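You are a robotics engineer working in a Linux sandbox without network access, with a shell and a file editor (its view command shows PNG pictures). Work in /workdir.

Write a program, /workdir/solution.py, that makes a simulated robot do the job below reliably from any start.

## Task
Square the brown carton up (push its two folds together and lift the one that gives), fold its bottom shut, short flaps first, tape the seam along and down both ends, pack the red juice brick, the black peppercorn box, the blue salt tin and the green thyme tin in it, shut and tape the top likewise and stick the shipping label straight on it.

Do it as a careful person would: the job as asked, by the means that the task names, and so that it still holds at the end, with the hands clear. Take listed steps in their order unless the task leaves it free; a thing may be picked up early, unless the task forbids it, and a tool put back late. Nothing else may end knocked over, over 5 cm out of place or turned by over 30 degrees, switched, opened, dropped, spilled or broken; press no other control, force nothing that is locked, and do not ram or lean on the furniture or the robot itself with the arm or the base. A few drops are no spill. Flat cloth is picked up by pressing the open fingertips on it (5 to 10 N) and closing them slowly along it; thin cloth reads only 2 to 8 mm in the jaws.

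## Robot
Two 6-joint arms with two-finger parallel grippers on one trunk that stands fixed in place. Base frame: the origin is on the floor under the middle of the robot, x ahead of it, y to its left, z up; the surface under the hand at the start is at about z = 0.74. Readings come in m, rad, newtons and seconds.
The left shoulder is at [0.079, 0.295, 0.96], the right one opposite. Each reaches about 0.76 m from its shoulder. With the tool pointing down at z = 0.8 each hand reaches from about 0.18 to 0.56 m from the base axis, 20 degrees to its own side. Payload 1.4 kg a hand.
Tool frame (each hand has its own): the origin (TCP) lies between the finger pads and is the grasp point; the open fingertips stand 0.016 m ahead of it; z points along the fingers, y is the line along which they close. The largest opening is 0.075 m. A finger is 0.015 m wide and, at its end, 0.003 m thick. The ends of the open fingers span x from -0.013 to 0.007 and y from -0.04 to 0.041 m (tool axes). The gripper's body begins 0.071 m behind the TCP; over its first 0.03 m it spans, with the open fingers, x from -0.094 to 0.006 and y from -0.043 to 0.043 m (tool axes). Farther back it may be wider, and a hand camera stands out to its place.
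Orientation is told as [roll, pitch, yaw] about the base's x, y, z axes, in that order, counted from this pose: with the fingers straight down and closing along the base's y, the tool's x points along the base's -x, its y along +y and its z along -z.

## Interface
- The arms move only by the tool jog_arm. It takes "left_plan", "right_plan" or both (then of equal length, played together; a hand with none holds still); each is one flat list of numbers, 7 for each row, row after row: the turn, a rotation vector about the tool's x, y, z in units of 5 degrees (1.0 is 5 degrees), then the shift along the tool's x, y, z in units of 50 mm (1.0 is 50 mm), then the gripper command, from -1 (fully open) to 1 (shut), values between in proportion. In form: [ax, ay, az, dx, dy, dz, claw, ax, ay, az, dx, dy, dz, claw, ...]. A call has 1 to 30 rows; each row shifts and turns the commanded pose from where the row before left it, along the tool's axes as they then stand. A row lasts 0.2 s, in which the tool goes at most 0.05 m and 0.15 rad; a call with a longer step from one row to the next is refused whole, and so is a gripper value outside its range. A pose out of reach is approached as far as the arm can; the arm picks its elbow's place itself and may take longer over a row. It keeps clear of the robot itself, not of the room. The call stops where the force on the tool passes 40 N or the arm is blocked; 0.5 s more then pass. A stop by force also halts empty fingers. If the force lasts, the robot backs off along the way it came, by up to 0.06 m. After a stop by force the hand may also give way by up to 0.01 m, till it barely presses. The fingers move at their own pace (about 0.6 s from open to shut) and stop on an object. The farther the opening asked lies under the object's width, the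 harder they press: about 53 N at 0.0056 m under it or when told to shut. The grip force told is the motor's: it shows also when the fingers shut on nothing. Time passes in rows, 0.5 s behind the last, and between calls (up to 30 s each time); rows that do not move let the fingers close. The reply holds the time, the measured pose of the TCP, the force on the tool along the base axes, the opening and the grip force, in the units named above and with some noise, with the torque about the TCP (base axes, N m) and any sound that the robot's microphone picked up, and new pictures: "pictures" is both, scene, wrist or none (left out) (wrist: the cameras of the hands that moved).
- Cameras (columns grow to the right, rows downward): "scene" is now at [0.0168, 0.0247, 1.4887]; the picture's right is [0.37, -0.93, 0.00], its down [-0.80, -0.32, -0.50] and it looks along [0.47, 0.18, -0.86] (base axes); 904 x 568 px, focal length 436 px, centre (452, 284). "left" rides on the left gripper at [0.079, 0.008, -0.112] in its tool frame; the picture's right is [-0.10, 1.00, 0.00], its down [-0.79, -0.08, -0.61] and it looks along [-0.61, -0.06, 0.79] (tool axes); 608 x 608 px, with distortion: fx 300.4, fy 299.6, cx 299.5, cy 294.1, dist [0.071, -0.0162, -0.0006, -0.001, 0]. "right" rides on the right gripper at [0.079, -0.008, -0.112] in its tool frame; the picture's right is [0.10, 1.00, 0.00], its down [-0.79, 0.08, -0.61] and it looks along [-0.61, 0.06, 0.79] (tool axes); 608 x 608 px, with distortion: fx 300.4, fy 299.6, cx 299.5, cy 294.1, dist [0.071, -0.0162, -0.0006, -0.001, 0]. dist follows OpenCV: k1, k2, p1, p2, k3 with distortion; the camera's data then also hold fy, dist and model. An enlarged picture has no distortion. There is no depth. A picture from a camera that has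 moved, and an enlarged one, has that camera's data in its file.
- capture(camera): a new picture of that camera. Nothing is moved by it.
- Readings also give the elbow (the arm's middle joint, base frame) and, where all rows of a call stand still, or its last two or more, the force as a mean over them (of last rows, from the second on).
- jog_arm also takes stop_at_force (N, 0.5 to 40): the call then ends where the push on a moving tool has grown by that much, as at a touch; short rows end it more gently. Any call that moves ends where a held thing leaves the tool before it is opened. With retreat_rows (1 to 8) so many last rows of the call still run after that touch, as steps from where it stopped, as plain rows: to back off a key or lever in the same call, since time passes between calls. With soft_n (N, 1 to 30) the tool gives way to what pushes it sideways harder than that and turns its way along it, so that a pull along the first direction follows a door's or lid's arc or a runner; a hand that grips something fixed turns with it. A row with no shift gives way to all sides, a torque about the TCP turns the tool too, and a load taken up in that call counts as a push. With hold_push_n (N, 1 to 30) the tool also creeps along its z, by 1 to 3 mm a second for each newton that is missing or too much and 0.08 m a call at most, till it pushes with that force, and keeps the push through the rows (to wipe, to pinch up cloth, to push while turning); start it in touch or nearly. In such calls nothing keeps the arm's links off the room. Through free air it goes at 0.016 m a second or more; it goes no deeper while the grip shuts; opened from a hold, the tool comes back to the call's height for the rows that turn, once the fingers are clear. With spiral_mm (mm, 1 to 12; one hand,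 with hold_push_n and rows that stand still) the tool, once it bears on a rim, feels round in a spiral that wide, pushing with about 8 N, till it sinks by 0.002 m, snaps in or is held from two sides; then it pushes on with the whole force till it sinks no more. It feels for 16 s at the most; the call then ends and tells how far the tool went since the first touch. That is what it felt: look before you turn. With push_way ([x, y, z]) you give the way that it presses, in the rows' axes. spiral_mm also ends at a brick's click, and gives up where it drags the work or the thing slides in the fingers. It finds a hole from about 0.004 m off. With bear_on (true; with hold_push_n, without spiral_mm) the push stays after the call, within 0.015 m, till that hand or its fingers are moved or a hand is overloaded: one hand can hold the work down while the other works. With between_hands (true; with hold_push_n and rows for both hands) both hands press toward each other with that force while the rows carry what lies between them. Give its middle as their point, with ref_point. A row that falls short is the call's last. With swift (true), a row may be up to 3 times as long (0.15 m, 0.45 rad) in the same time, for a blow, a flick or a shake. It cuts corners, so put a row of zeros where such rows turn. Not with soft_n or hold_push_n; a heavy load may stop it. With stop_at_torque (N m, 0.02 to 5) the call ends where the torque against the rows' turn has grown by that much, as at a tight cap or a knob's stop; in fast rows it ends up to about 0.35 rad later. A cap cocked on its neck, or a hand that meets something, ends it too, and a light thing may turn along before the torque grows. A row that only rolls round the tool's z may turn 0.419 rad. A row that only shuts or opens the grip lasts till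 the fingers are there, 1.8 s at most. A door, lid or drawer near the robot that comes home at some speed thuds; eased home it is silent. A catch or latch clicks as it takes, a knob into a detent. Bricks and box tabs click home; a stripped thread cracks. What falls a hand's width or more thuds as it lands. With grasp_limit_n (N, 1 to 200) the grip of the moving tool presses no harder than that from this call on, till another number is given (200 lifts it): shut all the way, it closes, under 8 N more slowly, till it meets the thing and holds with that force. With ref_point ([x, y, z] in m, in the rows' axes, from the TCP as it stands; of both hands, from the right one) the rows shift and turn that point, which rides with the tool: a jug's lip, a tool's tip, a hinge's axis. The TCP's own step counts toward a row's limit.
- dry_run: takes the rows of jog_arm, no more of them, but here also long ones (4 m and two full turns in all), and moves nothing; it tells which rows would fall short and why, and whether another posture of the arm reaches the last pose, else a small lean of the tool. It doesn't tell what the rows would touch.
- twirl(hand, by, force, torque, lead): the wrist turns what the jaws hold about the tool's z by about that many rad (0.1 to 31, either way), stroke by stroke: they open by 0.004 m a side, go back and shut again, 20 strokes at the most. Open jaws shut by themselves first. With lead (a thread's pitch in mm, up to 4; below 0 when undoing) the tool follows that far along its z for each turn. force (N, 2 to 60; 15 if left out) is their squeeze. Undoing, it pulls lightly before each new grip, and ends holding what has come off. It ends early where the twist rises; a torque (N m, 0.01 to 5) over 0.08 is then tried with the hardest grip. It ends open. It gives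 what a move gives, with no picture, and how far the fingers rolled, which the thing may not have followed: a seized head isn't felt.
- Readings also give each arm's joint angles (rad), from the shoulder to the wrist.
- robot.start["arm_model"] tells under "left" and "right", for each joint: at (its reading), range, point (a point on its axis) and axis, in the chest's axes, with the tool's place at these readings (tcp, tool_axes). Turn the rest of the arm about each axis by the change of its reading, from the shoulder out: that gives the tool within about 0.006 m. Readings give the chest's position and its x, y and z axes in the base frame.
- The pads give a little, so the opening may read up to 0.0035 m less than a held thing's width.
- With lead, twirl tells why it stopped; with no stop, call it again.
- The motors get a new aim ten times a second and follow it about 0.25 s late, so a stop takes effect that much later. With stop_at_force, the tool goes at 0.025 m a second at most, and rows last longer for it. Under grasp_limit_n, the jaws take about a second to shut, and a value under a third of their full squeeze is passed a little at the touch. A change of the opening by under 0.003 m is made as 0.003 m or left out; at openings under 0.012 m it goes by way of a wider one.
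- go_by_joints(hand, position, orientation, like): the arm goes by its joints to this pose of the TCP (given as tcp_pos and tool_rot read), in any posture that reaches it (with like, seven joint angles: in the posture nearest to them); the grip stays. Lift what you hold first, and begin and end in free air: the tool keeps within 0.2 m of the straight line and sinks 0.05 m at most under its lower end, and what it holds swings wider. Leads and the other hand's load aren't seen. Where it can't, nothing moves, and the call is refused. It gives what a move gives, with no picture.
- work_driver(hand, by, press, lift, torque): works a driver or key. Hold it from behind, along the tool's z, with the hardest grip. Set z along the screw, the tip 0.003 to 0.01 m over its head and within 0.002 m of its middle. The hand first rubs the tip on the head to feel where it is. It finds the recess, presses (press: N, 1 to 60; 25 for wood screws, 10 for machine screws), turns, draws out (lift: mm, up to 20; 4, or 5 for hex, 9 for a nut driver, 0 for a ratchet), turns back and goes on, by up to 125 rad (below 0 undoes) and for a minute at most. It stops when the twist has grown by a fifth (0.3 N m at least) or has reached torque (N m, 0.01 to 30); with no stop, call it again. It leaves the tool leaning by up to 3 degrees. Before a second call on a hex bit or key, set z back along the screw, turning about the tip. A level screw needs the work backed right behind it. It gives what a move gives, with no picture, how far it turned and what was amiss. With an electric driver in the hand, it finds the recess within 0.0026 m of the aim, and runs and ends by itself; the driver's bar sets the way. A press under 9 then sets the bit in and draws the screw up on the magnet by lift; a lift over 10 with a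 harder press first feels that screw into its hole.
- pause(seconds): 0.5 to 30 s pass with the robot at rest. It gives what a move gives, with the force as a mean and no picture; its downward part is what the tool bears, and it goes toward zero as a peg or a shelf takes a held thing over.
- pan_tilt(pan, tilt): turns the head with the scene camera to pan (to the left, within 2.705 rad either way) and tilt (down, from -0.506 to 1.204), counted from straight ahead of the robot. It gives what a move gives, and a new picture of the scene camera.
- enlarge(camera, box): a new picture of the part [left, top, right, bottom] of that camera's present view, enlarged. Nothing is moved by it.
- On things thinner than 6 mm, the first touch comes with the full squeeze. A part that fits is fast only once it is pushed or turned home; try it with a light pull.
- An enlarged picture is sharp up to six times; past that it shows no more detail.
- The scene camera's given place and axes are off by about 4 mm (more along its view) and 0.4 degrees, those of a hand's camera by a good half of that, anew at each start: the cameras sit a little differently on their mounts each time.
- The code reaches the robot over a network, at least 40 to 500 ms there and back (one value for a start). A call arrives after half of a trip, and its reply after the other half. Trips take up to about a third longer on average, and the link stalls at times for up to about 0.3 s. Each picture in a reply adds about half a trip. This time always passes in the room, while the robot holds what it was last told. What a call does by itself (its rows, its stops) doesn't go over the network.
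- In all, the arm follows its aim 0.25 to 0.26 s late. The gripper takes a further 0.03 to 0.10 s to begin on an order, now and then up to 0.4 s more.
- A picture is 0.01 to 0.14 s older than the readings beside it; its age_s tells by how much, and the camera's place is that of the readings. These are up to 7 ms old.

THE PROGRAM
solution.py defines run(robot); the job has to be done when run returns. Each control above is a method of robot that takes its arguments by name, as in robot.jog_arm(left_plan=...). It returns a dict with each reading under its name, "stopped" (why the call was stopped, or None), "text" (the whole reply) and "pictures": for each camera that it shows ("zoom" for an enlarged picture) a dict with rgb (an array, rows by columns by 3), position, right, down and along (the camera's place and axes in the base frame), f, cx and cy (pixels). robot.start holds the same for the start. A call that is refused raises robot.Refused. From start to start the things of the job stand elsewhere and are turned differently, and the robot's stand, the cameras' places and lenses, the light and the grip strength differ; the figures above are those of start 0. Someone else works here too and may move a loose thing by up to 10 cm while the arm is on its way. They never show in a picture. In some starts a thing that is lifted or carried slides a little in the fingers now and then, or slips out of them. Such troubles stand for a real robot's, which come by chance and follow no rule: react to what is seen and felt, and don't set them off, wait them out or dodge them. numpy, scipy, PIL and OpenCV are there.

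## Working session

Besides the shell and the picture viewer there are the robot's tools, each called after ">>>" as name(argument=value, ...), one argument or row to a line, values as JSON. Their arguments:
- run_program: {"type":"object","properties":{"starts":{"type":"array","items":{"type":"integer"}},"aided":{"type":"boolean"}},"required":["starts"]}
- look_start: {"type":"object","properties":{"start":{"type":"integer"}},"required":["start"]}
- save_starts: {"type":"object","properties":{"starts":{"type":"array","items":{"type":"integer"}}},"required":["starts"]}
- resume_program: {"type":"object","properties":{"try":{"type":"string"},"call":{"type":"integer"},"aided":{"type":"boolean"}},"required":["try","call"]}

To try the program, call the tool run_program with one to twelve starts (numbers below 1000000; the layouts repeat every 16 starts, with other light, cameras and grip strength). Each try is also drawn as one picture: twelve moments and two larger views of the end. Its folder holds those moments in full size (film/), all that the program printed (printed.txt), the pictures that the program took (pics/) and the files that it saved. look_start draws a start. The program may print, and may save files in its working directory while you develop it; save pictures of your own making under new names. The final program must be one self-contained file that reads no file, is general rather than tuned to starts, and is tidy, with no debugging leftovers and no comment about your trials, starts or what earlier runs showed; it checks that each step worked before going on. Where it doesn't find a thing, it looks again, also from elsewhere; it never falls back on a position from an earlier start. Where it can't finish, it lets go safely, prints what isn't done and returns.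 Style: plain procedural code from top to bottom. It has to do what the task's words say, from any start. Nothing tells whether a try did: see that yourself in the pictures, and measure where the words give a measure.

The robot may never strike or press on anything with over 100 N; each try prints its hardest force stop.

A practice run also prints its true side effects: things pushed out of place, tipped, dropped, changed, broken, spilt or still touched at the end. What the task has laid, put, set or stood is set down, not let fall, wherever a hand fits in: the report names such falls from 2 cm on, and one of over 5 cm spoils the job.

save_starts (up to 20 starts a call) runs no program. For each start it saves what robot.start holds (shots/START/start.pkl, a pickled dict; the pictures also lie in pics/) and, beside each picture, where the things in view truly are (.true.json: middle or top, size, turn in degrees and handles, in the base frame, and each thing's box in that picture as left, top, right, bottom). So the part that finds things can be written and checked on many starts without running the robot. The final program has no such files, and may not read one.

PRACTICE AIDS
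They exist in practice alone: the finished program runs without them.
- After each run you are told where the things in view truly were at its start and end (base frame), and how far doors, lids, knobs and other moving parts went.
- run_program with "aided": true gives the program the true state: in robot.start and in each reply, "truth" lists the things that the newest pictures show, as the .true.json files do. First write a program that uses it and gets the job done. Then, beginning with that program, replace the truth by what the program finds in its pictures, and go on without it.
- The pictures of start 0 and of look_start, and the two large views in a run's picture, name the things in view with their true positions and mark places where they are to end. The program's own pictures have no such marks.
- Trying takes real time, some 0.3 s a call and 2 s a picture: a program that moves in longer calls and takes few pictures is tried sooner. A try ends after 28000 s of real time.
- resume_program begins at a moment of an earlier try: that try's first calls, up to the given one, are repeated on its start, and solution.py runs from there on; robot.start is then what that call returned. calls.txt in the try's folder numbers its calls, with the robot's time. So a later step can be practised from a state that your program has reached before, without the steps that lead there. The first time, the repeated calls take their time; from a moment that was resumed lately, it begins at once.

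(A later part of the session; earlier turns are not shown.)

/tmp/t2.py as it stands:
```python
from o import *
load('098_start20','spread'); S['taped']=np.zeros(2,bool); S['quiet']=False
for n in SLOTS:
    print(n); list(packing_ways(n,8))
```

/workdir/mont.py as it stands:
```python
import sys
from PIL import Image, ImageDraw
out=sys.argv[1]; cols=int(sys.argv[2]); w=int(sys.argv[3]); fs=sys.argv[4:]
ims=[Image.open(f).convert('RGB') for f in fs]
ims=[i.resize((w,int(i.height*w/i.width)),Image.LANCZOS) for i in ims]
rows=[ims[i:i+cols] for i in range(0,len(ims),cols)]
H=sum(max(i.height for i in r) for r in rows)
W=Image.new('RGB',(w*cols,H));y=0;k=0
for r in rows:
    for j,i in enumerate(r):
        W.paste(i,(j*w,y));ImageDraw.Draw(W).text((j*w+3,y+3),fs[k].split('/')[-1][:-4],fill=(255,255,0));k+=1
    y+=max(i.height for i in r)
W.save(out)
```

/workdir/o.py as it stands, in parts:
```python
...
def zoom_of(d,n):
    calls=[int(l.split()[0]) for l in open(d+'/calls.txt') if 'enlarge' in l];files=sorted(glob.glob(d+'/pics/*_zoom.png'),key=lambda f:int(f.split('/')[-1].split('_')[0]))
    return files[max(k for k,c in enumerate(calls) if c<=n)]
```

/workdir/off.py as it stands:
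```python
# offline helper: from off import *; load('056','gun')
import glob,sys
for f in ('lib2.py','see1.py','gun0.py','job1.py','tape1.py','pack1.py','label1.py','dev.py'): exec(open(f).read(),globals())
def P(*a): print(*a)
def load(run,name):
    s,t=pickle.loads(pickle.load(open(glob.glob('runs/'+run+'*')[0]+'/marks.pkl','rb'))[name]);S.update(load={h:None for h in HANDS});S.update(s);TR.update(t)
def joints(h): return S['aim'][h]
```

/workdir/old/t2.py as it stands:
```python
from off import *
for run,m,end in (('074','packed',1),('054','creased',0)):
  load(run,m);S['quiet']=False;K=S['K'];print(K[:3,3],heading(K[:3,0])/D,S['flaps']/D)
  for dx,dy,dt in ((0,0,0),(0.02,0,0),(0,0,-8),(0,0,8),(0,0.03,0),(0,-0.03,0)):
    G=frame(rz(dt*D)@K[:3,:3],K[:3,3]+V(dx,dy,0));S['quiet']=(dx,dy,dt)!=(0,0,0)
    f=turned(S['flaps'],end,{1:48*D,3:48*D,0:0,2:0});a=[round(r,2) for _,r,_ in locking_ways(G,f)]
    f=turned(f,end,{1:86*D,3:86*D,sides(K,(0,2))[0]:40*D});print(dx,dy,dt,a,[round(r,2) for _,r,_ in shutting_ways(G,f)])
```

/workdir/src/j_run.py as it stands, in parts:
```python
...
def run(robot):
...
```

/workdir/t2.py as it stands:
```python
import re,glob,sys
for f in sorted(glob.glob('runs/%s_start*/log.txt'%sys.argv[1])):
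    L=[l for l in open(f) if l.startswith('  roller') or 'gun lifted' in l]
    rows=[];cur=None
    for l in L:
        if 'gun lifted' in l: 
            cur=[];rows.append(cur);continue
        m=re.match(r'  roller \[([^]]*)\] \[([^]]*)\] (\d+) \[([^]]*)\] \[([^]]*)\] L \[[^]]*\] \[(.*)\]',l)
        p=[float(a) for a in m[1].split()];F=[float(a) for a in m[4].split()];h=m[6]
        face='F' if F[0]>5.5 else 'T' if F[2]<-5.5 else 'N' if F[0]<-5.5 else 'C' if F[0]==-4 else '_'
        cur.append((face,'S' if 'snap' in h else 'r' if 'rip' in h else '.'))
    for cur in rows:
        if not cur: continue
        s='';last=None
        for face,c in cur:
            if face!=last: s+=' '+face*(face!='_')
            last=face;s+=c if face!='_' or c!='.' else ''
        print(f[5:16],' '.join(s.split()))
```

```bash
cd /workdir && cat src/h_pack.py src/i_label.py; cat tr.sh rl.sh mm.sh o.py
```

```text
# ---- packing
FLOOR = TABLE + 2 * BOARD + 0.001
SLOTS = {'red juice brick': (-0.05, 0.034), 'black peppercorn box': (-0.05, -0.034), 'blue salt tin': (0.035, 0.034), 'green thyme tin': (0.035, -0.034)}
def bending_ways(K, flaps, i, angle):
    boards = panels(K, S['skew'], flaps); F, half = boards.pop(8 + (i + 2) % 4)
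    steps = [turned(flaps, 1, {i: a}) for a in np.linspace(flaps[1, i], angle * D, 9)]
    def way(*how):
        T = pinch(half[0], *how)
        return [shifted(T, -0.05 * T[:3, 2]), T]
    R, rating = pick('right', F, ways(way, (1, -1), (120, 105, 135), half[0] - V(0.012, 0.027), (1, -1)), 0.012, width=0.03, skip=['arm'], carton=boards); yield R, rating, steps
    pitches = [(p, q) for p in (0, -10, -20, -30) for q in (-20, -30)]
    L, rating = sweep('left', K, i, steps, 0.02, 0.058, pitches, ROLLS, (0, -0.02, 0.02), R, V(-0.04, 0, 0.13) if i % 2 else V(0, 0, 0.09), -1); yield L, rating, steps
def bend_flap(i, angle):
    """Hold the carton by the opposite top flap, and bend this one outward to this angle, from which it springs back."""
    K = S['K']; ((above, hold), _, steps), (L, _, _) = best(*bending_ways(K, S['flaps'], i, angle))
    pinch_flap('right', above, hold); travel('left', L[0], 0.02); follow(K, {'left': (i, L, 0.02, 5 if i % 2 else 7)}, steps, hold, -1)
    go('left', L[-3], L[-4], L[-5], L[-1]); push('right', hold, 0 * Z); jaws('right', 0.03); go('right', above)
    set_carton(K, S['skew'], turned(steps[-1], 1, {i: angle / 2 * D}))
def bend(i, angle):
    work(lambda: bend_flap(i, angle), lambda: measure(1, some_flaps(1, [i], 10)) and S['flaps'][1, i] < -25 * D)
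def item_grip(half, grasp, turn=0):
    """The hand's pose in an item's frame: the jaws close along its y, on its upper part."""
    lean, along, twist = grasp
    return frame(rz(turn * D), 0 * Z) @ tool(lean, twist, 180, (half[0] - half[1]) * along, 0, half[2] - 0.017)
def item_balls(half): return np.column_stack([np.vstack([CORNERS, CORNERS[::2] * V(1, 0, 1), CORNERS[::2] * V(0, 1, 1)]) * (half - 0.006), np.full(16, 0.006)])
def jaws_for(half): return min(2 * half[1] + 0.022, 0.075)
# A grasp is the fingers' lean, their place along the item and their twist; the awkward ones only serve to move an item.
GRASPS = [(lean, 0.5, 0) for lean in (0, 8, 15, 22, -8, 32)]
AWKWARD = [(lean, along, twist) for twist in (0, 14, -14) for along in (0.5, -1) for lean in (-24, 15, 28, 40)]
def taking_way(name, G, grasp):
    """The best way down onto this item in this frame, by this grasp."""
    half = S['things'][name][0][1]; turns = range(0, 360, 20) if abs(half[0] - half[1]) < 0.001 else (0, 180)
    return pick('left', G, ways(lambda t: [shifted(item_grip(half, grasp, t), z * Z) for z in (0.08, 0)], turns), 0.008, width=jaws_for(half), skip=[name])
def take_item(name, grasp):
    G, half = S['things'][name][0]; (_, grip), _ = best(taking_way(name, G, grasp))[0]
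    take('left', name, inv(G) @ grip, jaws_for(half), 2 * half[1], 10); carry('left', inv(item_grip(half, grasp)), item_balls(half)); S['load']['left'] = Z, 0 * Z
    go('left', shifted(pose('left'), 0.08 * Z))
# About where the carton will stand open for packing.
PACKING = place(0.44, -0.03, 160 * D) @ offset(0, 0, HEIGHT / 2 + BOARD)
def handy(name, G):
    """How well an item in this frame can be taken while the carton stands open for packing."""
    things = S['things']; S['things'] = dict(things, carton=panels(PACKING, 90 * D, V((90, 90, 90, 90), (-45, -52, 0, 0)) * D))
    rating = min(box_gap(b, G[:3, 3]) for b in S['things']['carton']) / 0.08, max(taking_way(name, G, grasp)[1] for grasp in GRASPS); S['things'] = things
    return min(rating)
def clear_items():
    """Move the items that the carton would be in the way of later on."""
    for name in ITEMS:
        if handy(name, S['things'][name][0][0]) < 0.5: move_item(name, PACKING)
def move_item(name, work):
    """Set an item down on a free spot, far from the place of the work."""
    def carry_item():
        locate(name); G, half = S['things'][name][0]; grasp = search(lambda a: [taking_way(name, G, a)[1]], GRASPS + AWKWARD, np.arange(len(GRASPS + AWKWARD)) * 0.01)[0]
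        def rate(T):
            yield min(inside(T[:3, 3]) - 0.04, clearance([(shifted(T, half[2] * Z), half), (T, half)], name) - 0.015) / 0.02
            yield taking_way(name, T, grasp)[1]
            yield handy(name, T)
        spots = [frame(rz(heading(p - BASE['left']) + turn), p) for turn in (0, 0.6, -0.6)[:1 + 2 * int(half[0] > half[1])] for p in spread_over(S['at']['table'] @ offset(0, 0, half[2]), TOP[1], 0.025) if 0.22 < norm((p - BASE['left'])[:2]) < 0.52 and p[0] > 0.2]
        goal = search(rate, spots, [0.5 - min(norm((T - work)[:2, 3]), 0.5) for T in spots])[0]; (_, down), _ = best(taking_way(name, goal, grasp))[0]
        P('  item', name, np.round(G[:2, 3], 3), np.round(goal[:2, 3], 3), grasp)  # dev
        take_item(name, grasp); S['taken']['left'] = name, down @ inv(S['taken']['left'][2]) @ S['taken']['left'][1], down; put_back('left')
    def seen():
        park(); locate(name)
        return True
    persist(carry_item, seen, strict=True)
def plan_room(rate, choices, prices):
    """The best choice, its rating, and the items that have to be moved for it, if that helps much."""
    choice, rating = search(rate, choices, prices); items = {name: S['things'].pop(name) for name in ITEMS if name in S['things'] and rating < 0.75}; in_the_way = []
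    other, better = search(rate, choices, prices) if items else (choice, rating)
    if better > rating + 0.25:
        choice, rating = other, better
        for name in items:
            S['things'][name] = items[name]
            if search(rate, [choice], [0])[1] < rating - 0.15: in_the_way.append(name); del S['things'][name]
    S['things'].update(items)
    return choice, rating, in_the_way
def make_room(rate, choices, prices):
    """The best of these frames for the carton and its rating, with the items moved out of its way."""
    choice, rating, in_the_way = plan_room(rate, choices, prices)
    for name in in_the_way: move_item(name, choice)
    return choice, rating
def floor(): return frame(rz(heading(np.sign(S['K'][0, 0]) * S['K'][:3, 0])), V(*S['K'][:2, 3], FLOOR))
def slots(name):
    """The places for an item, on the carton's floor or on what is packed, and their prices; its own corner is cheapest."""
    own = V(*SLOTS[name], 0); free = [V(x, y, 0) for x in (-0.065, -0.05, -0.025, 0, 0.02, 0.035, 0.05, 0.065) for y in (0.034, -0.034)]
    tops = [at(inv(floor()), at(T, 0, 0, half[2])) for T, half in S['packed'].values() if T[2, 3] < FLOOR + 0.03]
    return free + tops, [(norm(p - own) > 0) * 0.3 + norm(p - own) for p in free] + [0.55] * len(tops)
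def packing_ways(name, grasp, slot):
    """The best way to take this item by this grasp, and to set it on this place in the carton."""
    G, half = S['things'][name][0]; grip = item_grip(half, grasp)
    yield taking_way(name, G, grasp)
    def way(tilt, pitch, turn, du, lean):
        T = frame(rx(tilt * D) @ ry(pitch * D) @ rz(turn * D), slot + V(du, 0, half[2] + 0.015)) @ grip; entry, mouth = tool(lean, 0, 180, -0.06, 0, 0.207), tool(lean, 0, 180, -0.02, 0, 0.152)
        over = shifted(T, V(0, -T[1, 2] * 0.03, 0.04))
        return [entry, mouth, between(mouth, over, 0.6), over, T]
    options = ways(way, np.copysign(V(12, 17, 22), slot[1]), (0, 6, -6, 12), (0, 10, -10), (0, 0.006, -0.006), (15, 25)); carry('left', inv(grip), item_balls(half))
    rated = pick('left', floor(), options, 0.01, width=2 * half[1] + 0.008, skip=[name]); carry('left', None, None)
    yield rated
def put_in(name):
    """Take an item gently with the left hand, and set it down in its corner of the carton."""
    def plan(): return search(lambda a: (r for _, r in packing_ways(name, a, slot)), GRASPS, np.arange(len(GRASPS)) * 0.02)
    def fit(slot): return search(lambda a: [list(packing_ways(name, a, slot))[1][1]], GRASPS[:3], np.arange(3) * 0.1)[1]
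    def lower():
        go('left', way[1]); servo('left', way[1], 1); go('left', *way[2:4], speed=0.08); servo('left', way[3], limit=6)
        go('left', way[4], speed=0.05); push('left', shifted(way[4], -0.012 * Z), -3 * Z); T = pose('left') @ inv(item_grip(half, grasp))
        loc(np.eye(4), name)  # dev
        if T[2, 3] > FLOOR + slot[2] + half[2] + 0.022 or opening('left') < half[1]: raise Failed('the %s does not get to the bottom' % name)
        release('left', 2 * half[1] + 0.01); S['packed'][name] = frame(rz(heading(T[:3, 0])), V(*T[:2, 3], FLOOR + slot[2] + half[2])), half
        P('   item', TR.get(name), np.round(T[:3, 3], 3))  # dev
    locate(name); slot = search(lambda slot: [fit(slot) + 0.75], *slots(name))[0]; room = fit(slot); grasp, rating = plan()
    P('  slot', name, slot, round(room, 2))  # dev
    if rating < min(0.5, room - 0.25): move_item(name, S['K']); grasp, rating = plan()
    _, (way, _) = best(*packing_ways(name, grasp, slot)); half = S['things'][name][0][1]
    take_item(name, grasp); travel('left', way[0], speed=0.15); trouble = attempt(lower)
    go('left', *[T for T in way[:0:-1] if T[2, 3] > tip('left')[2] - 0.015], way[0])
    if trouble: raise Failed(trouble)
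# The items' red and blue against their green, as logarithms, beyond those of the card.
TINTS = {None: (0, 0), 'red juice brick': (0.7, 0.3), 'black peppercorn box': (-0.2, 0.28), 'blue salt tin': (-0.55, 0.6), 'green thyme tin': (-0.5, 0)}
def seen_inside(pic):
    """The boxes round the items that show on the carton's floor."""
    F = floor() @ offset(-0.09, -0.07, 0); grid = np.stack(np.meshgrid(np.arange(180), np.arange(140), [34]), -1)[:, :, 0] / 1000; found = {}
    tint = np.log(sample(cv2.GaussianBlur(pic['rgb'], (0, 0), 1.5), pixel(pic, at(F, grid))) + 4); tint = tint[..., ::2] - tint[..., 1:2]; tint -= np.median(tint, (0, 1))
    nearest = norm(tint[:, :, None] - np.array(list(TINTS.values()))).argmin(-1); taken = np.zeros(nearest.shape, np.uint8)
    for name in ITEMS:
        mask = np.uint8(cv2.blur(np.float32(nearest == list(TINTS).index(name)) * (1 - taken), (15, 15)) > 0.4)
        for rim in cv2.findContours(mask, cv2.RETR_EXTERNAL, cv2.CHAIN_APPROX_SIMPLE)[0]:
            if cv2.contourArea(rim) < 650: continue
            middle, size, turn = cv2.minAreaRect(rim); height = ITEMS[name][2]; cv2.drawContours(taken, [rim], -1, 1, cv2.FILLED); cv2.drawContours(taken, [rim], -1, 1, 7)
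            found[name] = box(F @ frame(rz(turn * D), V(*middle, height * 500) / 1000), *V(*size) / 1000, height)
    return found
def is_packed(name):
    """Look into the carton, and note where the items have come to lie."""
    park(); seen = seen_inside(close_up(S['K'][:3, 3], 0.14))
    P('  inside', *[(n[:3], np.round(at(inv(floor()), T[:3, 3])[:2], 3), np.round(half[:2] * 2, 3)) for n, (T, half) in seen.items()])  # dev
    for n in seen.keys() & {name, *S['packed']}:
        if n not in S['packed'] or S['packed'][n][0][2, 3] < FLOOR + 0.045: S['packed'][n] = seen[n]; S['at'].pop(n, None); S['things'].pop(n, None)
    S['things']['packed'] = list(S['packed'].values())
    return measure() and name in S['packed']
def pack():
    """Spread the top flaps that are in the way, and put the items in."""
    S['packed'] = {}; bend(sides(S['K'], (0, 2))[0], -85); bend(ends(S['K'])[0], -110)
    mark('spread')  # dev
    for name in SLOTS: work(lambda: put_in(name), lambda: is_packed(name))
    del S['things']['packed']
# ---- the label
def label_grip(lean, slant, camera, x, z):
    """A pose in the label's frame with the jaws on its near end, slanted to its length."""
    return tool(lean, slant, camera, 0.016 - LABEL[0] / 2 + x, 0, z)
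def label_spot():
    """The frame that the label is to have on the left half of the top."""
    return seam(S['K']) @ frame(rz(np.pi), -0.032 * Y)
def label_ways(slant, camera):
    """The left hand's ways to peel the label off and to lay it down, far end first."""
    free = LABEL[0] - 0.016; peel = (-0.045, 0), (0, 0), (-0.005, 0.03), (-0.03, 0.09)
    lay = [(free - np.sqrt(free ** 2 - min(z, 0.05) ** 2), z) for z in (0.075, 0.05, 0.035, 0.02, 0.006)] + [(-0.04, 0.015)]
    yield pick('left', S['at']['label'], ways(lambda lean: [label_grip(lean, slant, camera, *p) for p in peel], (70, 65, 60, 52)), 0.01, width=0.03, touch=['label'])
    yield pick('left', label_spot(), ways(lambda lean: [label_grip(lean, slant, camera, *p) for p in lay], (62, 56, 50)), 0.006, width=0, touch=['carton'])
def dabs(*places):
    """The right hand's poses over and on these places of the label."""
    options = ways(lambda lean, toward, camera: [tool(lean, toward, camera, x, y, z) for x, y in places for z in (0.025, 0)], (12, 5), (90, 45, 0, 135), range(0, 360, 45))
    return best(pick('right', label_spot(), options, 0.015, width=0.03, touch=['carton']))[0][0].reshape(-1, 2, 4, 4)
def lay_label():
    """Peel the label off its feeder, lay it on the carton, and hold it there while the fingers let go."""
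    locate('label'); S['things']['label'].pop()
    grips = list(itertools.product(range(-45, 46, 5), (90, -90))); slant, camera = search(lambda how: (r for _, r in label_ways(*how)), grips, [abs(slant) / 60 for slant, _ in grips])[0]
    ((near, grip, *lift), _), ((above, *lay, off), _) = best(*label_ways(slant, camera))
    travel('left', near, 0.03); servo('left', near); was = S['at']['label']; pic = close_up(was[:3, 3], 0.1)
    if in_view('label', pic) and (not check('label', [pic], 0.012, 0.5) or norm((S['at']['label'] - was)[:3, 3]) > 0.006): raise Failed('the label is not where it was')
    del S['things']['label'][1:]; go('left', grip, speed=0.05); servo('left', grip, limit=5); jaws('left', 0); go('left', *lift, speed=0.06)
    lab('lifted')  # dev
    carry('left', np.eye(4), np.array([(x, 0, z, 0.03) for x in (-0.015, 0.015) for z in (0.04, 0.07)])); travel('left', above, speed=0.15); carry('left', None, None); servo('left', above)
    lab('above')  # dev
    if check('label', [close_up(was[:3, 3], 0.1)]): raise Failed('the label has stayed on its feeder')
    R = axes(above[:3, 2], label_spot()[:3, :3] @ level((90 + slant) * D))[:, [2, 0, 1]] @ ry(5 * D) @ rz(-slant * D); held = frame(R, tip('left')) @ offset(LABEL[0] / 2 - 0.016, 0, 0)
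    T, share = refine([close_up(held[:3, 3], 0.12)], 'white', KINDS['label'][3], held, 0.02, 0.5)
    P('  label held', round(share, 2), np.round(at(inv(held), T[:3, 3]), 3), round(heading((inv(held) @ T)[:3, 0]) / D, 1))  # dev
    if share > 0.6: *lay, off = held @ inv(T) @ np.array([*lay, off])
    go('left', *lay, speed=0.04); servo('left', lay[-1], limit=5); (over, hold), = dabs((0.035, 0))
    lab('laid')  # dev
    travel('right', over, 0.03); servo('right', shifted(hold, 0.012 * Z)); push('right', hold, -6 * Z)
    play({'left': bear('left', shifted(lay[-1], 0.004 * Z))}, widths={'left': 0.014}); go('left', off, speed=0.04); park('left'); lift_off('right', hold, 0.03 * Z)
    lab('free')  # dev
def label_lies():
    """Look whether the label lies straight on the top."""
    measure(); goal = label_spot(); T, share = refine([close_up(goal[:3, 3], 0.14)], 'white', KINDS['label'][3], goal, 0.02)
    P('  label lies', round(share, 2), np.round(at(inv(goal), T[:3, 3]), 3), round(heading((inv(goal) @ T)[:3, 0]) / D, 1))  # dev
    return share > 0.5 and norm((T - goal)[:3, 0]) < 10 * D
def stick_label():
    persist(lay_label, label_lies); spots = dabs(*[(x, y) for x in (0.035, 0, -0.035) for y in (0.015, -0.015)]); travel('right', spots[0][0], 0.03)
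    for over, on in spots: go('right', over); push('right', on, -5 * Z); push('right', over, 0 * Z)
    lab('dabbed')  # dev
    if not label_lies(): raise Failed('the label does not lie straight')
def lab(tag):  # dev
    T = label_spot(); t = truth().get('shipping label')
    P('   label', tag, t and (np.round(at(inv(T), t['centre']), 3), round(t['yaw'] + 90 - heading(T[:3, 0]) / D), t['tilt'], t['foot_top_z']), 'tip', np.round(at(inv(T), tip('left')), 3), np.round(felt('left'), 1), opening('left'))
# tr.sh run : troubles of each start, with the step they came in
for d in runs/$1_start*; do echo "${d##*start}: $(awk '/^BEGIN/{s=$2" "$3" "$4; sub(/ [0-9]+.*/,"",s)} /^STEP/{n[s]++} /^TROUBLE|^UNREACH/{t=$0; sub(/TROUBLE /,"",t); sub(/; the commanded.*/,"",t); sub(/stopped in row [0-9]* /,"",t); if(s!=p){printf "[%s] ",s;p=s}; printf "%d:%s| ", NR, substr(t,1,52)}' $d/log.txt | cut -c1-${2:-600})"; done
# rl.sh run_start from to : compact roller trace
sed -n "$2,$3p" runs/$1/log.txt | grep 'roller\|gun \|TROUBLE' | sed -E "s/^ *roller \[([^]]*)\] \[[^]]*\] ([0-9]+) \[[^]]*\] \[([^]]*)\] L \[[^]]*\] \[(.*)\]/\1 t\2 F\3 \4/; s/'heard: ([^']*)'/\1/; s/ +/ /g; s/0\.0/./g; s/array//" | tr '\n' '|' | cut -c1-${4:-2600}; echo
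# mm.sh mark last run... : mock runs, two at a time, one line each
m=$1; l=$2; shift; shift
printf '%s\n' "$@" | OMP_NUM_THREADS=1 OPENBLAS_NUM_THREADS=1 xargs -P2 -I{} sh -c "python mock.py {} $m $l > /tmp/mock_{}.txt 2>&1"
for r in "$@"; do echo "$r: $(sed 's/  */ /g; s/\[ /[/g; s/ \]/]/g' /tmp/mock_$r.txt | grep -v ^Stopped | tr '\n' '|' | cut -c1-${W:-900})"; done
# offline helper: from o import *; load('082_start10','surveyed'); p=pic(file)
import json,glob,time,sys,pickle,re
for f in sorted(glob.glob('src/*.py')): exec(compile(open(f).read(),f,'exec'),globals())
def P(*a): print(*a)
def load(run,name):
    s,t=pickle.loads(pickle.load(open(sorted(glob.glob('runs/'+run+'*'))[0]+'/marks.pkl','rb'))[name]);S.update(s);TR.clear();TR.update(t)
def joints(h): return S['aim'][h]
def pic(f):
    p=json.load(open(f[:-4]+'.json'));p={k:(np.array(v) if isinstance(v,list) else v) for k,v in p.items()};p['rgb']=cv2.imread(f)[:,:,::-1].copy();p=picture(p)
    if 'zoom' in f or 'scene' in f: p['T']=p['T']@nudge(S.get('head',np.zeros(6)))
    return p
def zoom_of(d,n):
    calls=[int(l.split()[0]) for l in open(d+'/calls.txt') if 'enlarge' in l];files=sorted(glob.glob(d+'/pics/*_zoom.png'),key=lambda f:int(f.split('/')[-1].split('_')[0]))
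    return files[max(k for k,c in enumerate(calls) if c<=n)]
```

```bash
cd /workdir && ls runs/103_start70 runs/103_start70/film | head -40; python t2.py 103; grep -n "BEGIN taping the top\|tape shows\|^TROUBLE" runs/103_start65/log.txt runs/103_start68/log.txt runs/103_start70/log.txt runs/103_start78/log.txt | cut -c1-170
```

```text
runs/103_start70:
calls.txt
film
film.png
fit_018_carton.jpg
fit_048_carton.jpg
fit_049_carton.jpg
fit_079_carton.jpg
fit_091_gun.jpg
fit_1004.jpg
fit_1009.jpg
fit_1013.jpg
fit_1017.jpg
fit_1021.jpg
fit_1023_gun.jpg
fit_1025_gun.jpg
fit_107_gun.jpg
fit_108.jpg
fit_1097.jpg
fit_121.jpg
fit_203.jpg
fit_217.jpg
fit_231.jpg
fit_248.jpg
fit_265.jpg
fit_307.jpg
fit_337.jpg
fit_339_gun.jpg
fit_341_gun.jpg
fit_357_gun.jpg
fit_359_gun.jpg
fit_430.jpg
fit_457.jpg
fit_471.jpg
fit_485.jpg
fit_509.jpg
fit_532.jpg
fit_534_red.jpg
fit_536_red.jpg
fit_556.jpg
103_start65 Frr...r. Trrr..rrrrr.rrr.r. Nrr.r. C.S
103_start65 Fr.r..r. Trrr..rrrrr.rrr.r N...... C.S
103_start65 Frr..r. Trrr..rrrrrrr.rr. NrrrS
103_start67 Frr...r. Trrr..rrrrrrrrr.. Nrr.r C.S
103_start67 Fr.r..r. Trrr.rrrrrrrrr. Nrr.. C.S
103_start68 Fr..r..r Trrr..rrrrr.rrrr.. Nrrr. C.S
103_start68 Fr...r.r. r T.r.r.rr.rr.rr.... N...... CS
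103_start68 Fr..r.r. Trrr..rrr.rr.rr.rr.. NrrrS
103_start69 Fr..r..r Trrr..rrrrrr.rrr. Nrrr. C.S
103_start69 Fr..r..r Trrr..rrr.rrr.rrr. NrrrS
103_start70 Fr..r..r. Trrr.rrrrrrr.r. Nrr. CrS
103_start70 Fr.r..r. Trrr.rrrrr.r.... N...... C.S
103_start70 Frr...r. Trrr..rrrr.rrrr.r... Nr..S
103_start70 Frr..r. Tr.r.rrrr.rrr.rr Nr..S
103_start70 Fr.r..r Trrr.rrrr.rrr.r.r. Nr..S
103_start78 F.r..r.. r T..rr.rrrrr.rrr... Nrrr. C.S
103_start78 FSS S T..
103_start78 Fr..r..r Trrr..rrrrrrrr.r N..... C.S
103_start78 Fr..r..r Trrr..rr.rrr.rrr N..... C.S
runs/103_start65/log.txt:723:  tape shows [21 20 21 20 19 18 16 16 17]
runs/103_start65/log.txt:987:TROUBLE the black peppercorn box is not in the hand
runs/103_start65/log.txt:1041:TROUBLE stopped in row 7 (left hand): the held thing left the tool; the commanded pose is now the measured one
runs/103_start65/log.txt:1432:BEGIN taping the top 814 1358
runs/103_start65/log.txt:1595:TROUBLE the tape has not run from end to end
runs/103_start65/log.txt:1618:TROUBLE the hands cannot reach that
runs/103_start65/log.txt:1634:TROUBLE the hands cannot reach that
runs/103_start65/log.txt:1649:TROUBLE the hands cannot reach that
runs/103_start65/log.txt:1664:TROUBLE the hands cannot reach that
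runs/103_start65/log.txt:1670:TROUBLE the hands cannot reach that
runs/103_start65/log.txt:1828:  tape shows [21 21 21 20 19 19 17 15 15]
runs/103_start68/log.txt:448:TROUBLE the flap is not in the hand
runs/103_start68/log.txt:831:  tape shows [21 20 20 19 19 18 16 11 13]
runs/103_start68/log.txt:1128:TROUBLE the hands cannot reach that
runs/103_start68/log.txt:1391:BEGIN taping the top 764 1275
runs/103_start68/log.txt:1560:TROUBLE the tape has not run from end to end
runs/103_start68/log.txt:1585:TROUBLE the hands cannot reach that
runs/103_start68/log.txt:1600:TROUBLE the hands cannot reach that
runs/103_start68/log.txt:1616:TROUBLE the hands cannot reach that
runs/103_start68/log.txt:1631:TROUBLE the hands cannot reach that
runs/103_start68/log.txt:1638:TROUBLE the hands cannot reach that
runs/103_start68/log.txt:1812:  tape shows [20 20 20 20 20 19 18  9  8]
runs/103_start70/log.txt:744:  tape shows [21 20 20 20 19 17 16 21 21]
runs/103_start70/log.txt:1316:BEGIN taping the top 737 1309
runs/103_start70/log.txt:1479:TROUBLE the tape has not run from end to end
runs/103_start70/log.txt:1502:TROUBLE the hands cannot reach that
runs/103_start70/log.txt:1517:TROUBLE the hands cannot reach that
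runs/103_start70/log.txt:1532:TROUBLE the hands cannot reach that
runs/103_start70/log.txt:1547:TROUBLE the hands cannot reach that
runs/103_start70/log.txt:1554:TROUBLE the hands cannot reach that
runs/103_start70/log.txt:1725:  tape shows [21 20 20 20 19 18 16  9  0]
runs/103_start70/log.txt:1736:TROUBLE the hands cannot reach that
runs/103_start70/log.txt:1751:TROUBLE the hands cannot reach that
runs/103_start70/log.txt:1766:TROUBLE the hands cannot reach that
runs/103_start70/log.txt:1782:TROUBLE the hands cannot reach that
runs/103_start70/log.txt:1788:TROUBLE the hands cannot reach that
runs/103_start70/log.txt:1951:  tape shows [21 21 20 20 19 17 16  9  0]
runs/103_start70/log.txt:1962:TROUBLE the hands cannot reach that
runs/103_start70/log.txt:1977:TROUBLE the hands cannot reach that
runs/103_start70/log.txt:1992:TROUBLE the hands cannot reach that
runs/103_start70/log.txt:2007:TROUBLE the hands cannot reach that
runs/103_start70/log.txt:2013:TROUBLE the hands cannot reach that
runs/103_start70/log.txt:2178:  tape shows [21 21 21 20 19 18 16  9  0]
runs/103_start70/log.txt:2179:TROUBLE the check after it failed
runs/103_start78/log.txt:569:TROUBLE the hands cannot reach that
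runs/103_start78/log.txt:753:  tape shows [21 20 20 20 19 18 17  8  8]
runs/103_start78/log.txt:926:TROUBLE out of reach
runs/103_start78/log.txt:985:TROUBLE out of reach
runs/103_start78/log.txt:1018:TROUBLE out of reach
runs/103_start78/log.txt:1449:BEGIN taping the top 791 1578
runs/103_start78/log.txt:1454:TROUBLE the hands cannot reach that
runs/103_start78/log.txt:1553:TROUBLE the tape has torn
runs/103_start78/log.txt:1727:TROUBLE the tape has not run from end to end
runs/103_start78/log.txt:1898:TROUBLE the tape has not run from end to end
runs/103_start78/log.txt:1915:TROUBLE the tape has not run from end to end
```

```bash
cd /workdir && sed -n 1560,1620p runs/103_start65/log.txt | cut -c1-210 | grep -v "^   T"; ls runs/103_start65/fit_*.jpg | tr '\n' ' ' | sed 's/runs.103_start65.//g'
```

```text
#869 t=1439.6 r p=[0.2225 0.1039 0.9766] F=[0.5 0.1 0.6] o=0.0218 | l p=[ 0.4497 -0.0278  0.8474] F=[ -0.1  -0.8 -15.6] o=0.0499
  roller [ 0.128 -0.001 -0.016] [ 0.128  0.    -0.019] 52 [0. 0. 0.] [0.5 0.3 0.8] L [-0.008 -0.023 -0.004] []
#870 t=1441.3 r p=[0.2286 0.0973 0.9749] F=[ 6.4 -2.  -1.1] o=0.0218 | l p=[ 0.4475 -0.0272  0.847 ] F=[ -4.1   1.5 -15.5] o=0.0499
  roller [ 0.115  0.006 -0.014] [ 0.124  0.    -0.019] 52 [-6. -0. -0.] [-5.8 -0.9 -0.7] L [-0.006 -0.022 -0.004] []
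#871 t=1442.2 r p=[0.2292 0.097  0.9749] F=[ 7.6 -3.1 -1.3] o=0.0218 | l p=[ 0.4473 -0.027   0.8472] F=[ -4.9   2.  -15. ] o=0.0499
  roller [ 0.115  0.006 -0.014] [ 0.124  0.    -0.019] 52 [-7.5 -0.  -0. ] [-7.3 -0.8 -0.8] L [-0.006 -0.022 -0.004] []
#872 t=1443.1 r p=[0.2303 0.0962 0.9752] F=[ 8.4 -4.2 -1.7] o=0.0218 | l p=[ 0.4471 -0.0271  0.8474] F=[ -5.6   2.4 -14.3] o=0.0499
  roller [ 0.112  0.006 -0.013] [ 0.124  0.    -0.019] 52 [-9. -0. -0.] [-8.4 -0.5 -1. ] L [-0.006 -0.022 -0.004] []
#873 t=1444.2 r p=[0.2354 0.0918 0.965 ] F=[10.  -3.  -2.4] o=0.0218 | l p=[ 0.4471 -0.0271  0.8473] F=[ -5.6   2.4 -14.2] o=0.0499
  roller [ 0.11   0.009 -0.027] [ 0.112  0.    -0.022] 52 [-9. -0. -2.] [-10.7  -2.5  -2.8] L [-0.006 -0.022 -0.004] []
#874 t=1445.3 r p=[0.2366 0.0915 0.9526] F=[10.8 -1.1 -3. ] o=0.0222 | l p=[ 0.4469 -0.0274  0.8475] F=[ -6.    1.7 -14.5] o=0.0499
  roller [ 0.111  0.007 -0.041] [ 0.11   0.    -0.036] 52 [-9.  -1.2 -2.7] [-11.4  -4.   -4.1] L [-0.006 -0.022 -0.004] []
#875 t=1446.4 r p=[0.2368 0.0921 0.939 ] F=[10.1 -1.  -2.1] o=0.0222 | l p=[ 0.446  -0.0274  0.8473] F=[ -6.5   1.5 -14.4] o=0.0499
  roller [ 0.112  0.006 -0.055] [ 0.111  0.    -0.05 ] 52 [-9.  -1.9 -3. ] [-10.6  -3.9  -3.3] L [-0.005 -0.021 -0.004] []
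 rip rip rip rip rip rip rip rip rip rip rip rip rip rip
#876 t=1448.1 r p=[0.2503 0.0801 0.9533] F=[ 4.1 -2.3 -0.8] o=0.0222 | l p=[ 0.4478 -0.0269  0.8471] F=[ -2.9   0.9 -15.5] o=0.0499
  roller [ 0.113  0.005 -0.056] [ 0.112  0.006 -0.055] 44 [-4. -0. -0.] [-4.8 -0.9 -1.2] L [-0.006 -0.022 -0.004] []
#877 t=1449.5 r p=[0.267  0.0699 0.9668] F=[ 5.7 -1.2 -1.4] o=0.0218 | l p=[ 0.4478 -0.0269  0.8471] F=[ -2.9   0.9 -15.5] o=0.0499 heard: snap
  roller [ 0.116  0.004 -0.056] [ 0.112  0.006 -0.055] 36 [-4. -0. -0.] [-4.8 -0.9 -1.5] L [-0.006 -0.022 -0.004] ['heard: snap']
#878 t=1451.4 r p=[0.2438 0.0805 0.9673] F=[ 3.4  2.4 -1.2] o=0.0218 | l p=[ 0.4493 -0.0276  0.8472] F=[ -0.   -0.9 -15.6] o=0.0499
  roller [ 0.142  0.008 -0.055] [ 0.142  0.006 -0.055] 36 [0. 0. 0.] [-0.4 -0.1  0. ] L [-0.008 -0.023 -0.004] []
#879 t=1452.9 l p=[ 0.4486 -0.0298  0.854 ] F=[ 0.  -1.1 -1. ] o=0.0499
#880 t=1454.2 l p=[ 0.4516 -0.0315  0.8918] F=[-0.7 -0.9 -1.3] o=0.0499
#881 t=1457.3 l p=[0.3189 0.377  1.1401] F=[ 0.5  0.9 -0.5] o=0.0499
#882 t=1459.2 r p=[0.2449 0.0823 1.0589] F=[-2.1 -2.9  0.9] o=0.0218
TROUBLE the tape has not run from end to end
#883 t=1460.5 l p=[0.3189 0.3769 1.14  ] F=[0.  0.1 0. ] o=0.0620
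#884 t=1464.8 r p=[ 0.2838 -0.2805  0.8336] F=[ 0.7 -0.6 -1.9] o=0.0218
#885 t=1466.3 r p=[ 0.2831 -0.2808  0.7691] F=[ 1.5 -1.3 -3.8] o=0.0218
#886 t=1467.3 r p=[ 0.2823 -0.2809  0.755 ] F=[ 1.6 -1.1 -3.6] o=0.0218
#887 t=1468.2 r p=[ 0.2842 -0.2804  0.7547] F=[ 0.4 -0.1 -1. ] o=0.0218
#888 t=1469.3 r p=[ 0.2819 -0.2802  0.7528] F=[ 1.8 -1.6 -3.5] o=0.0218
#889 t=1470.4 r p=[ 0.2824 -0.2803  0.7527] F=[ 1.3 -1.2 -2.7] o=0.0456
#890 t=1472.1 r p=[ 0.2801 -0.2816  0.8298] F=[-0.2  0.3  1.4] o=0.0456
#891 t=1476.8 r p=[ 0.3162 -0.3825  1.1537] F=[-0.9  0.7  1.1] o=0.0456
  shares [0.87 0.71]
  == measured 0.87 front wall err [ 0.  0. -0.] K [ 0.433 -0.04   0.795] long axis 147.2 skew 89.3 [[90, 90, 90, 90], [86, 90, 83, 90]]
STEP placed_step 893 1477
STEP <lambda> 893 1477
  chose left [1, 30, 0.05, -1] -0.0451 {'reach': ((0.04), 0, [-1.2, 0.9, 2.2, -1.5, 1.2, 1.4]), 'carton': ((-0.016), 8), 'self': ((-0.045), 0)}
  chose right [-1, 75, 0.025, -1] -0.0098 {'carton': ((-0.01), 1)}
  chose left [-1, 0, 0, -1] -1.0888 {'reach': ((-0.89), 0, [-0.1, 1.6, 0.7, 2.4, -1.2, -1.6]), 'table': ((0.002), 0), 'carton': ((-0.004), 8), 'label': ((-0.036), 0)}
  chose right [1, 15, 0.05, -1] -1.0185 {'reach': ((-0.18), 0, [0.2, 1.0, 2.3, -1.7, 1.1, 1.6]), 'carton': ((-0.018), 9), 'gun': ((0.002), 10)}
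  chose left [-1, 60, 0.025, 1] -0.0117 {'reach': ((0.06), 10, [-0.4, 0.8, 2.4, -1.5, -1.0, -1.4]), 'carton': ((-0.012), 1)}
  chose right [-1, -15, 0.05, 1] -1.0184 {'reach': ((-0.18), 10, [1.2, 1.0, 2.3, -1.7, -1.3, -1.5]), 'plate': ((-0.048), 10), 'carton': ((-0.014), 9), 'self': ((-0.038), 10)}
  chose left [1, 30, 0.025, 1] -0.0065 {'reach': ((0.12), 10, [-0.3, 1.1, 1.8, -1.4, -1.1, -1.6]), 'carton': ((-0.006), 1), 'label': ((-0.006), 0)}
  chose right [-1, -15, 0.025, -1] -0.012 {'reach': ((0.03), 10, [-0.0, 1.2, 1.7, -1.3, 1.5, 1.7]), 'carton': ((-0.012), 8), 'gun': ((0.001), 10)}
TROUBLE the hands cannot reach that
#894 t=1479.3 l p=[0.3192 0.3769 1.1405] F=[-0. -0.  0.] o=0.0741
#895 t=1480.6 r p=[ 0.3159 -0.383   1.1553] F=[ 0.3 -0.1 -0.1] o=0.0577
fit_018_carton.jpg fit_048_carton.jpg fit_049_carton.jpg fit_079_carton.jpg fit_091_gun.jpg fit_1013.jpg fit_1036.jpg fit_1040_gun.jpg fit_1056_gun.jpg fit_107_gun.jpg fit_108.jpg fit_121.jpg fit_202.jpg fit_216.jpg fit_233.jpg fit_250.jpg fit_289.jpg fit_320.jpg fit_322_gun.jpg fit_324_gun.jpg fit_340_gun.jpg fit_342_gun.jpg fit_415.jpg fit_442.jpg fit_456.jpg fit_480.jpg fit_503.jpg fit_505_red.jpg fit_506_red.jpg fit_508_red.jpg fit_524_red.jpg fit_526_red.jpg fit_546.jpg fit_548_black.jpg fit_549_black.jpg fit_551_black.jpg fit_562_black.jpg fit_565_black.jpg fit_568_black.jpg fit_569_black.jpg fit_571_black.jpg fit_587_black.jpg fit_589_black.jpg fit_605.jpg fit_607_black.jpg fit_610_black.jpg fit_613_black.jpg fit_614_black.jpg fit_615_black.jpg fit_617_black.jpg fit_633_black.jpg fit_635_black.jpg fit_655.jpg fit_657_blue.jpg fit_659_blue.jpg fit_679.jpg fit_681_green.jpg fit_683_green.jpg fit_703.jpg fit_724.jpg fit_741.jpg fit_781.jpg fit_813.jpg fit_815_gun.jpg fit_817_gun.jpg fit_892.jpg fit_897.jpg fit_901.jpg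 fit_905.jpg fit_909.jpg fit_911_gun.jpg fit_913_gun.jpg fit_982.jpg fit_985_label.jpg fit_989_label.jpg fit_998_label.jpg 
```

```bash
cd /workdir && cat > t15.py <<'E'
from o import *
import subprocess
fs=[]
for d,n in (('runs/103_start65',892),('runs/103_start65',982),('runs/103_start70',815),('runs/103_start70',1097),('runs/103_start78',960),('runs/103_start68',845)):
    f=zoom_of(d,n);print(f);fs.append(f)
subprocess.run(['python','mont.py','v/m.png','3','660']+fs)
E
grep -n "^#" runs/103_start70/log.txt | awk -F: '$1>1479' | head -12 | tail -2 | cut -c1-30; grep -n "^#" runs/103_start78/log.txt | awk -F: '$1>1727' | head -10 | tail -2| cut -c1-30;  grep -n "^#" runs/103_start68/log.txt | awk -F: '$1>1560' | head -10 | tail -2| cut -c1-30; python t15.py
```

```text
1504:#818 t=1443.7 r p=[ 0.315
1518:#821 t=1446.1 l p=[0.3083
1736:#931 t=1845.8 r p=[ 0.317
1737:#932 t=1847.0 l p=[0.2307
1569:#843 t=1398.6 r p=[ 0.27 
1570:#844 t=1399.7 l p=[0.2802
runs/103_start65/pics/938_zoom.png
runs/103_start65/pics/1029_zoom.png
runs/103_start70/pics/859_zoom.png
runs/103_start70/pics/1144_zoom.png
runs/103_start78/pics/982_zoom.png
runs/103_start68/pics/804_zoom.png
```

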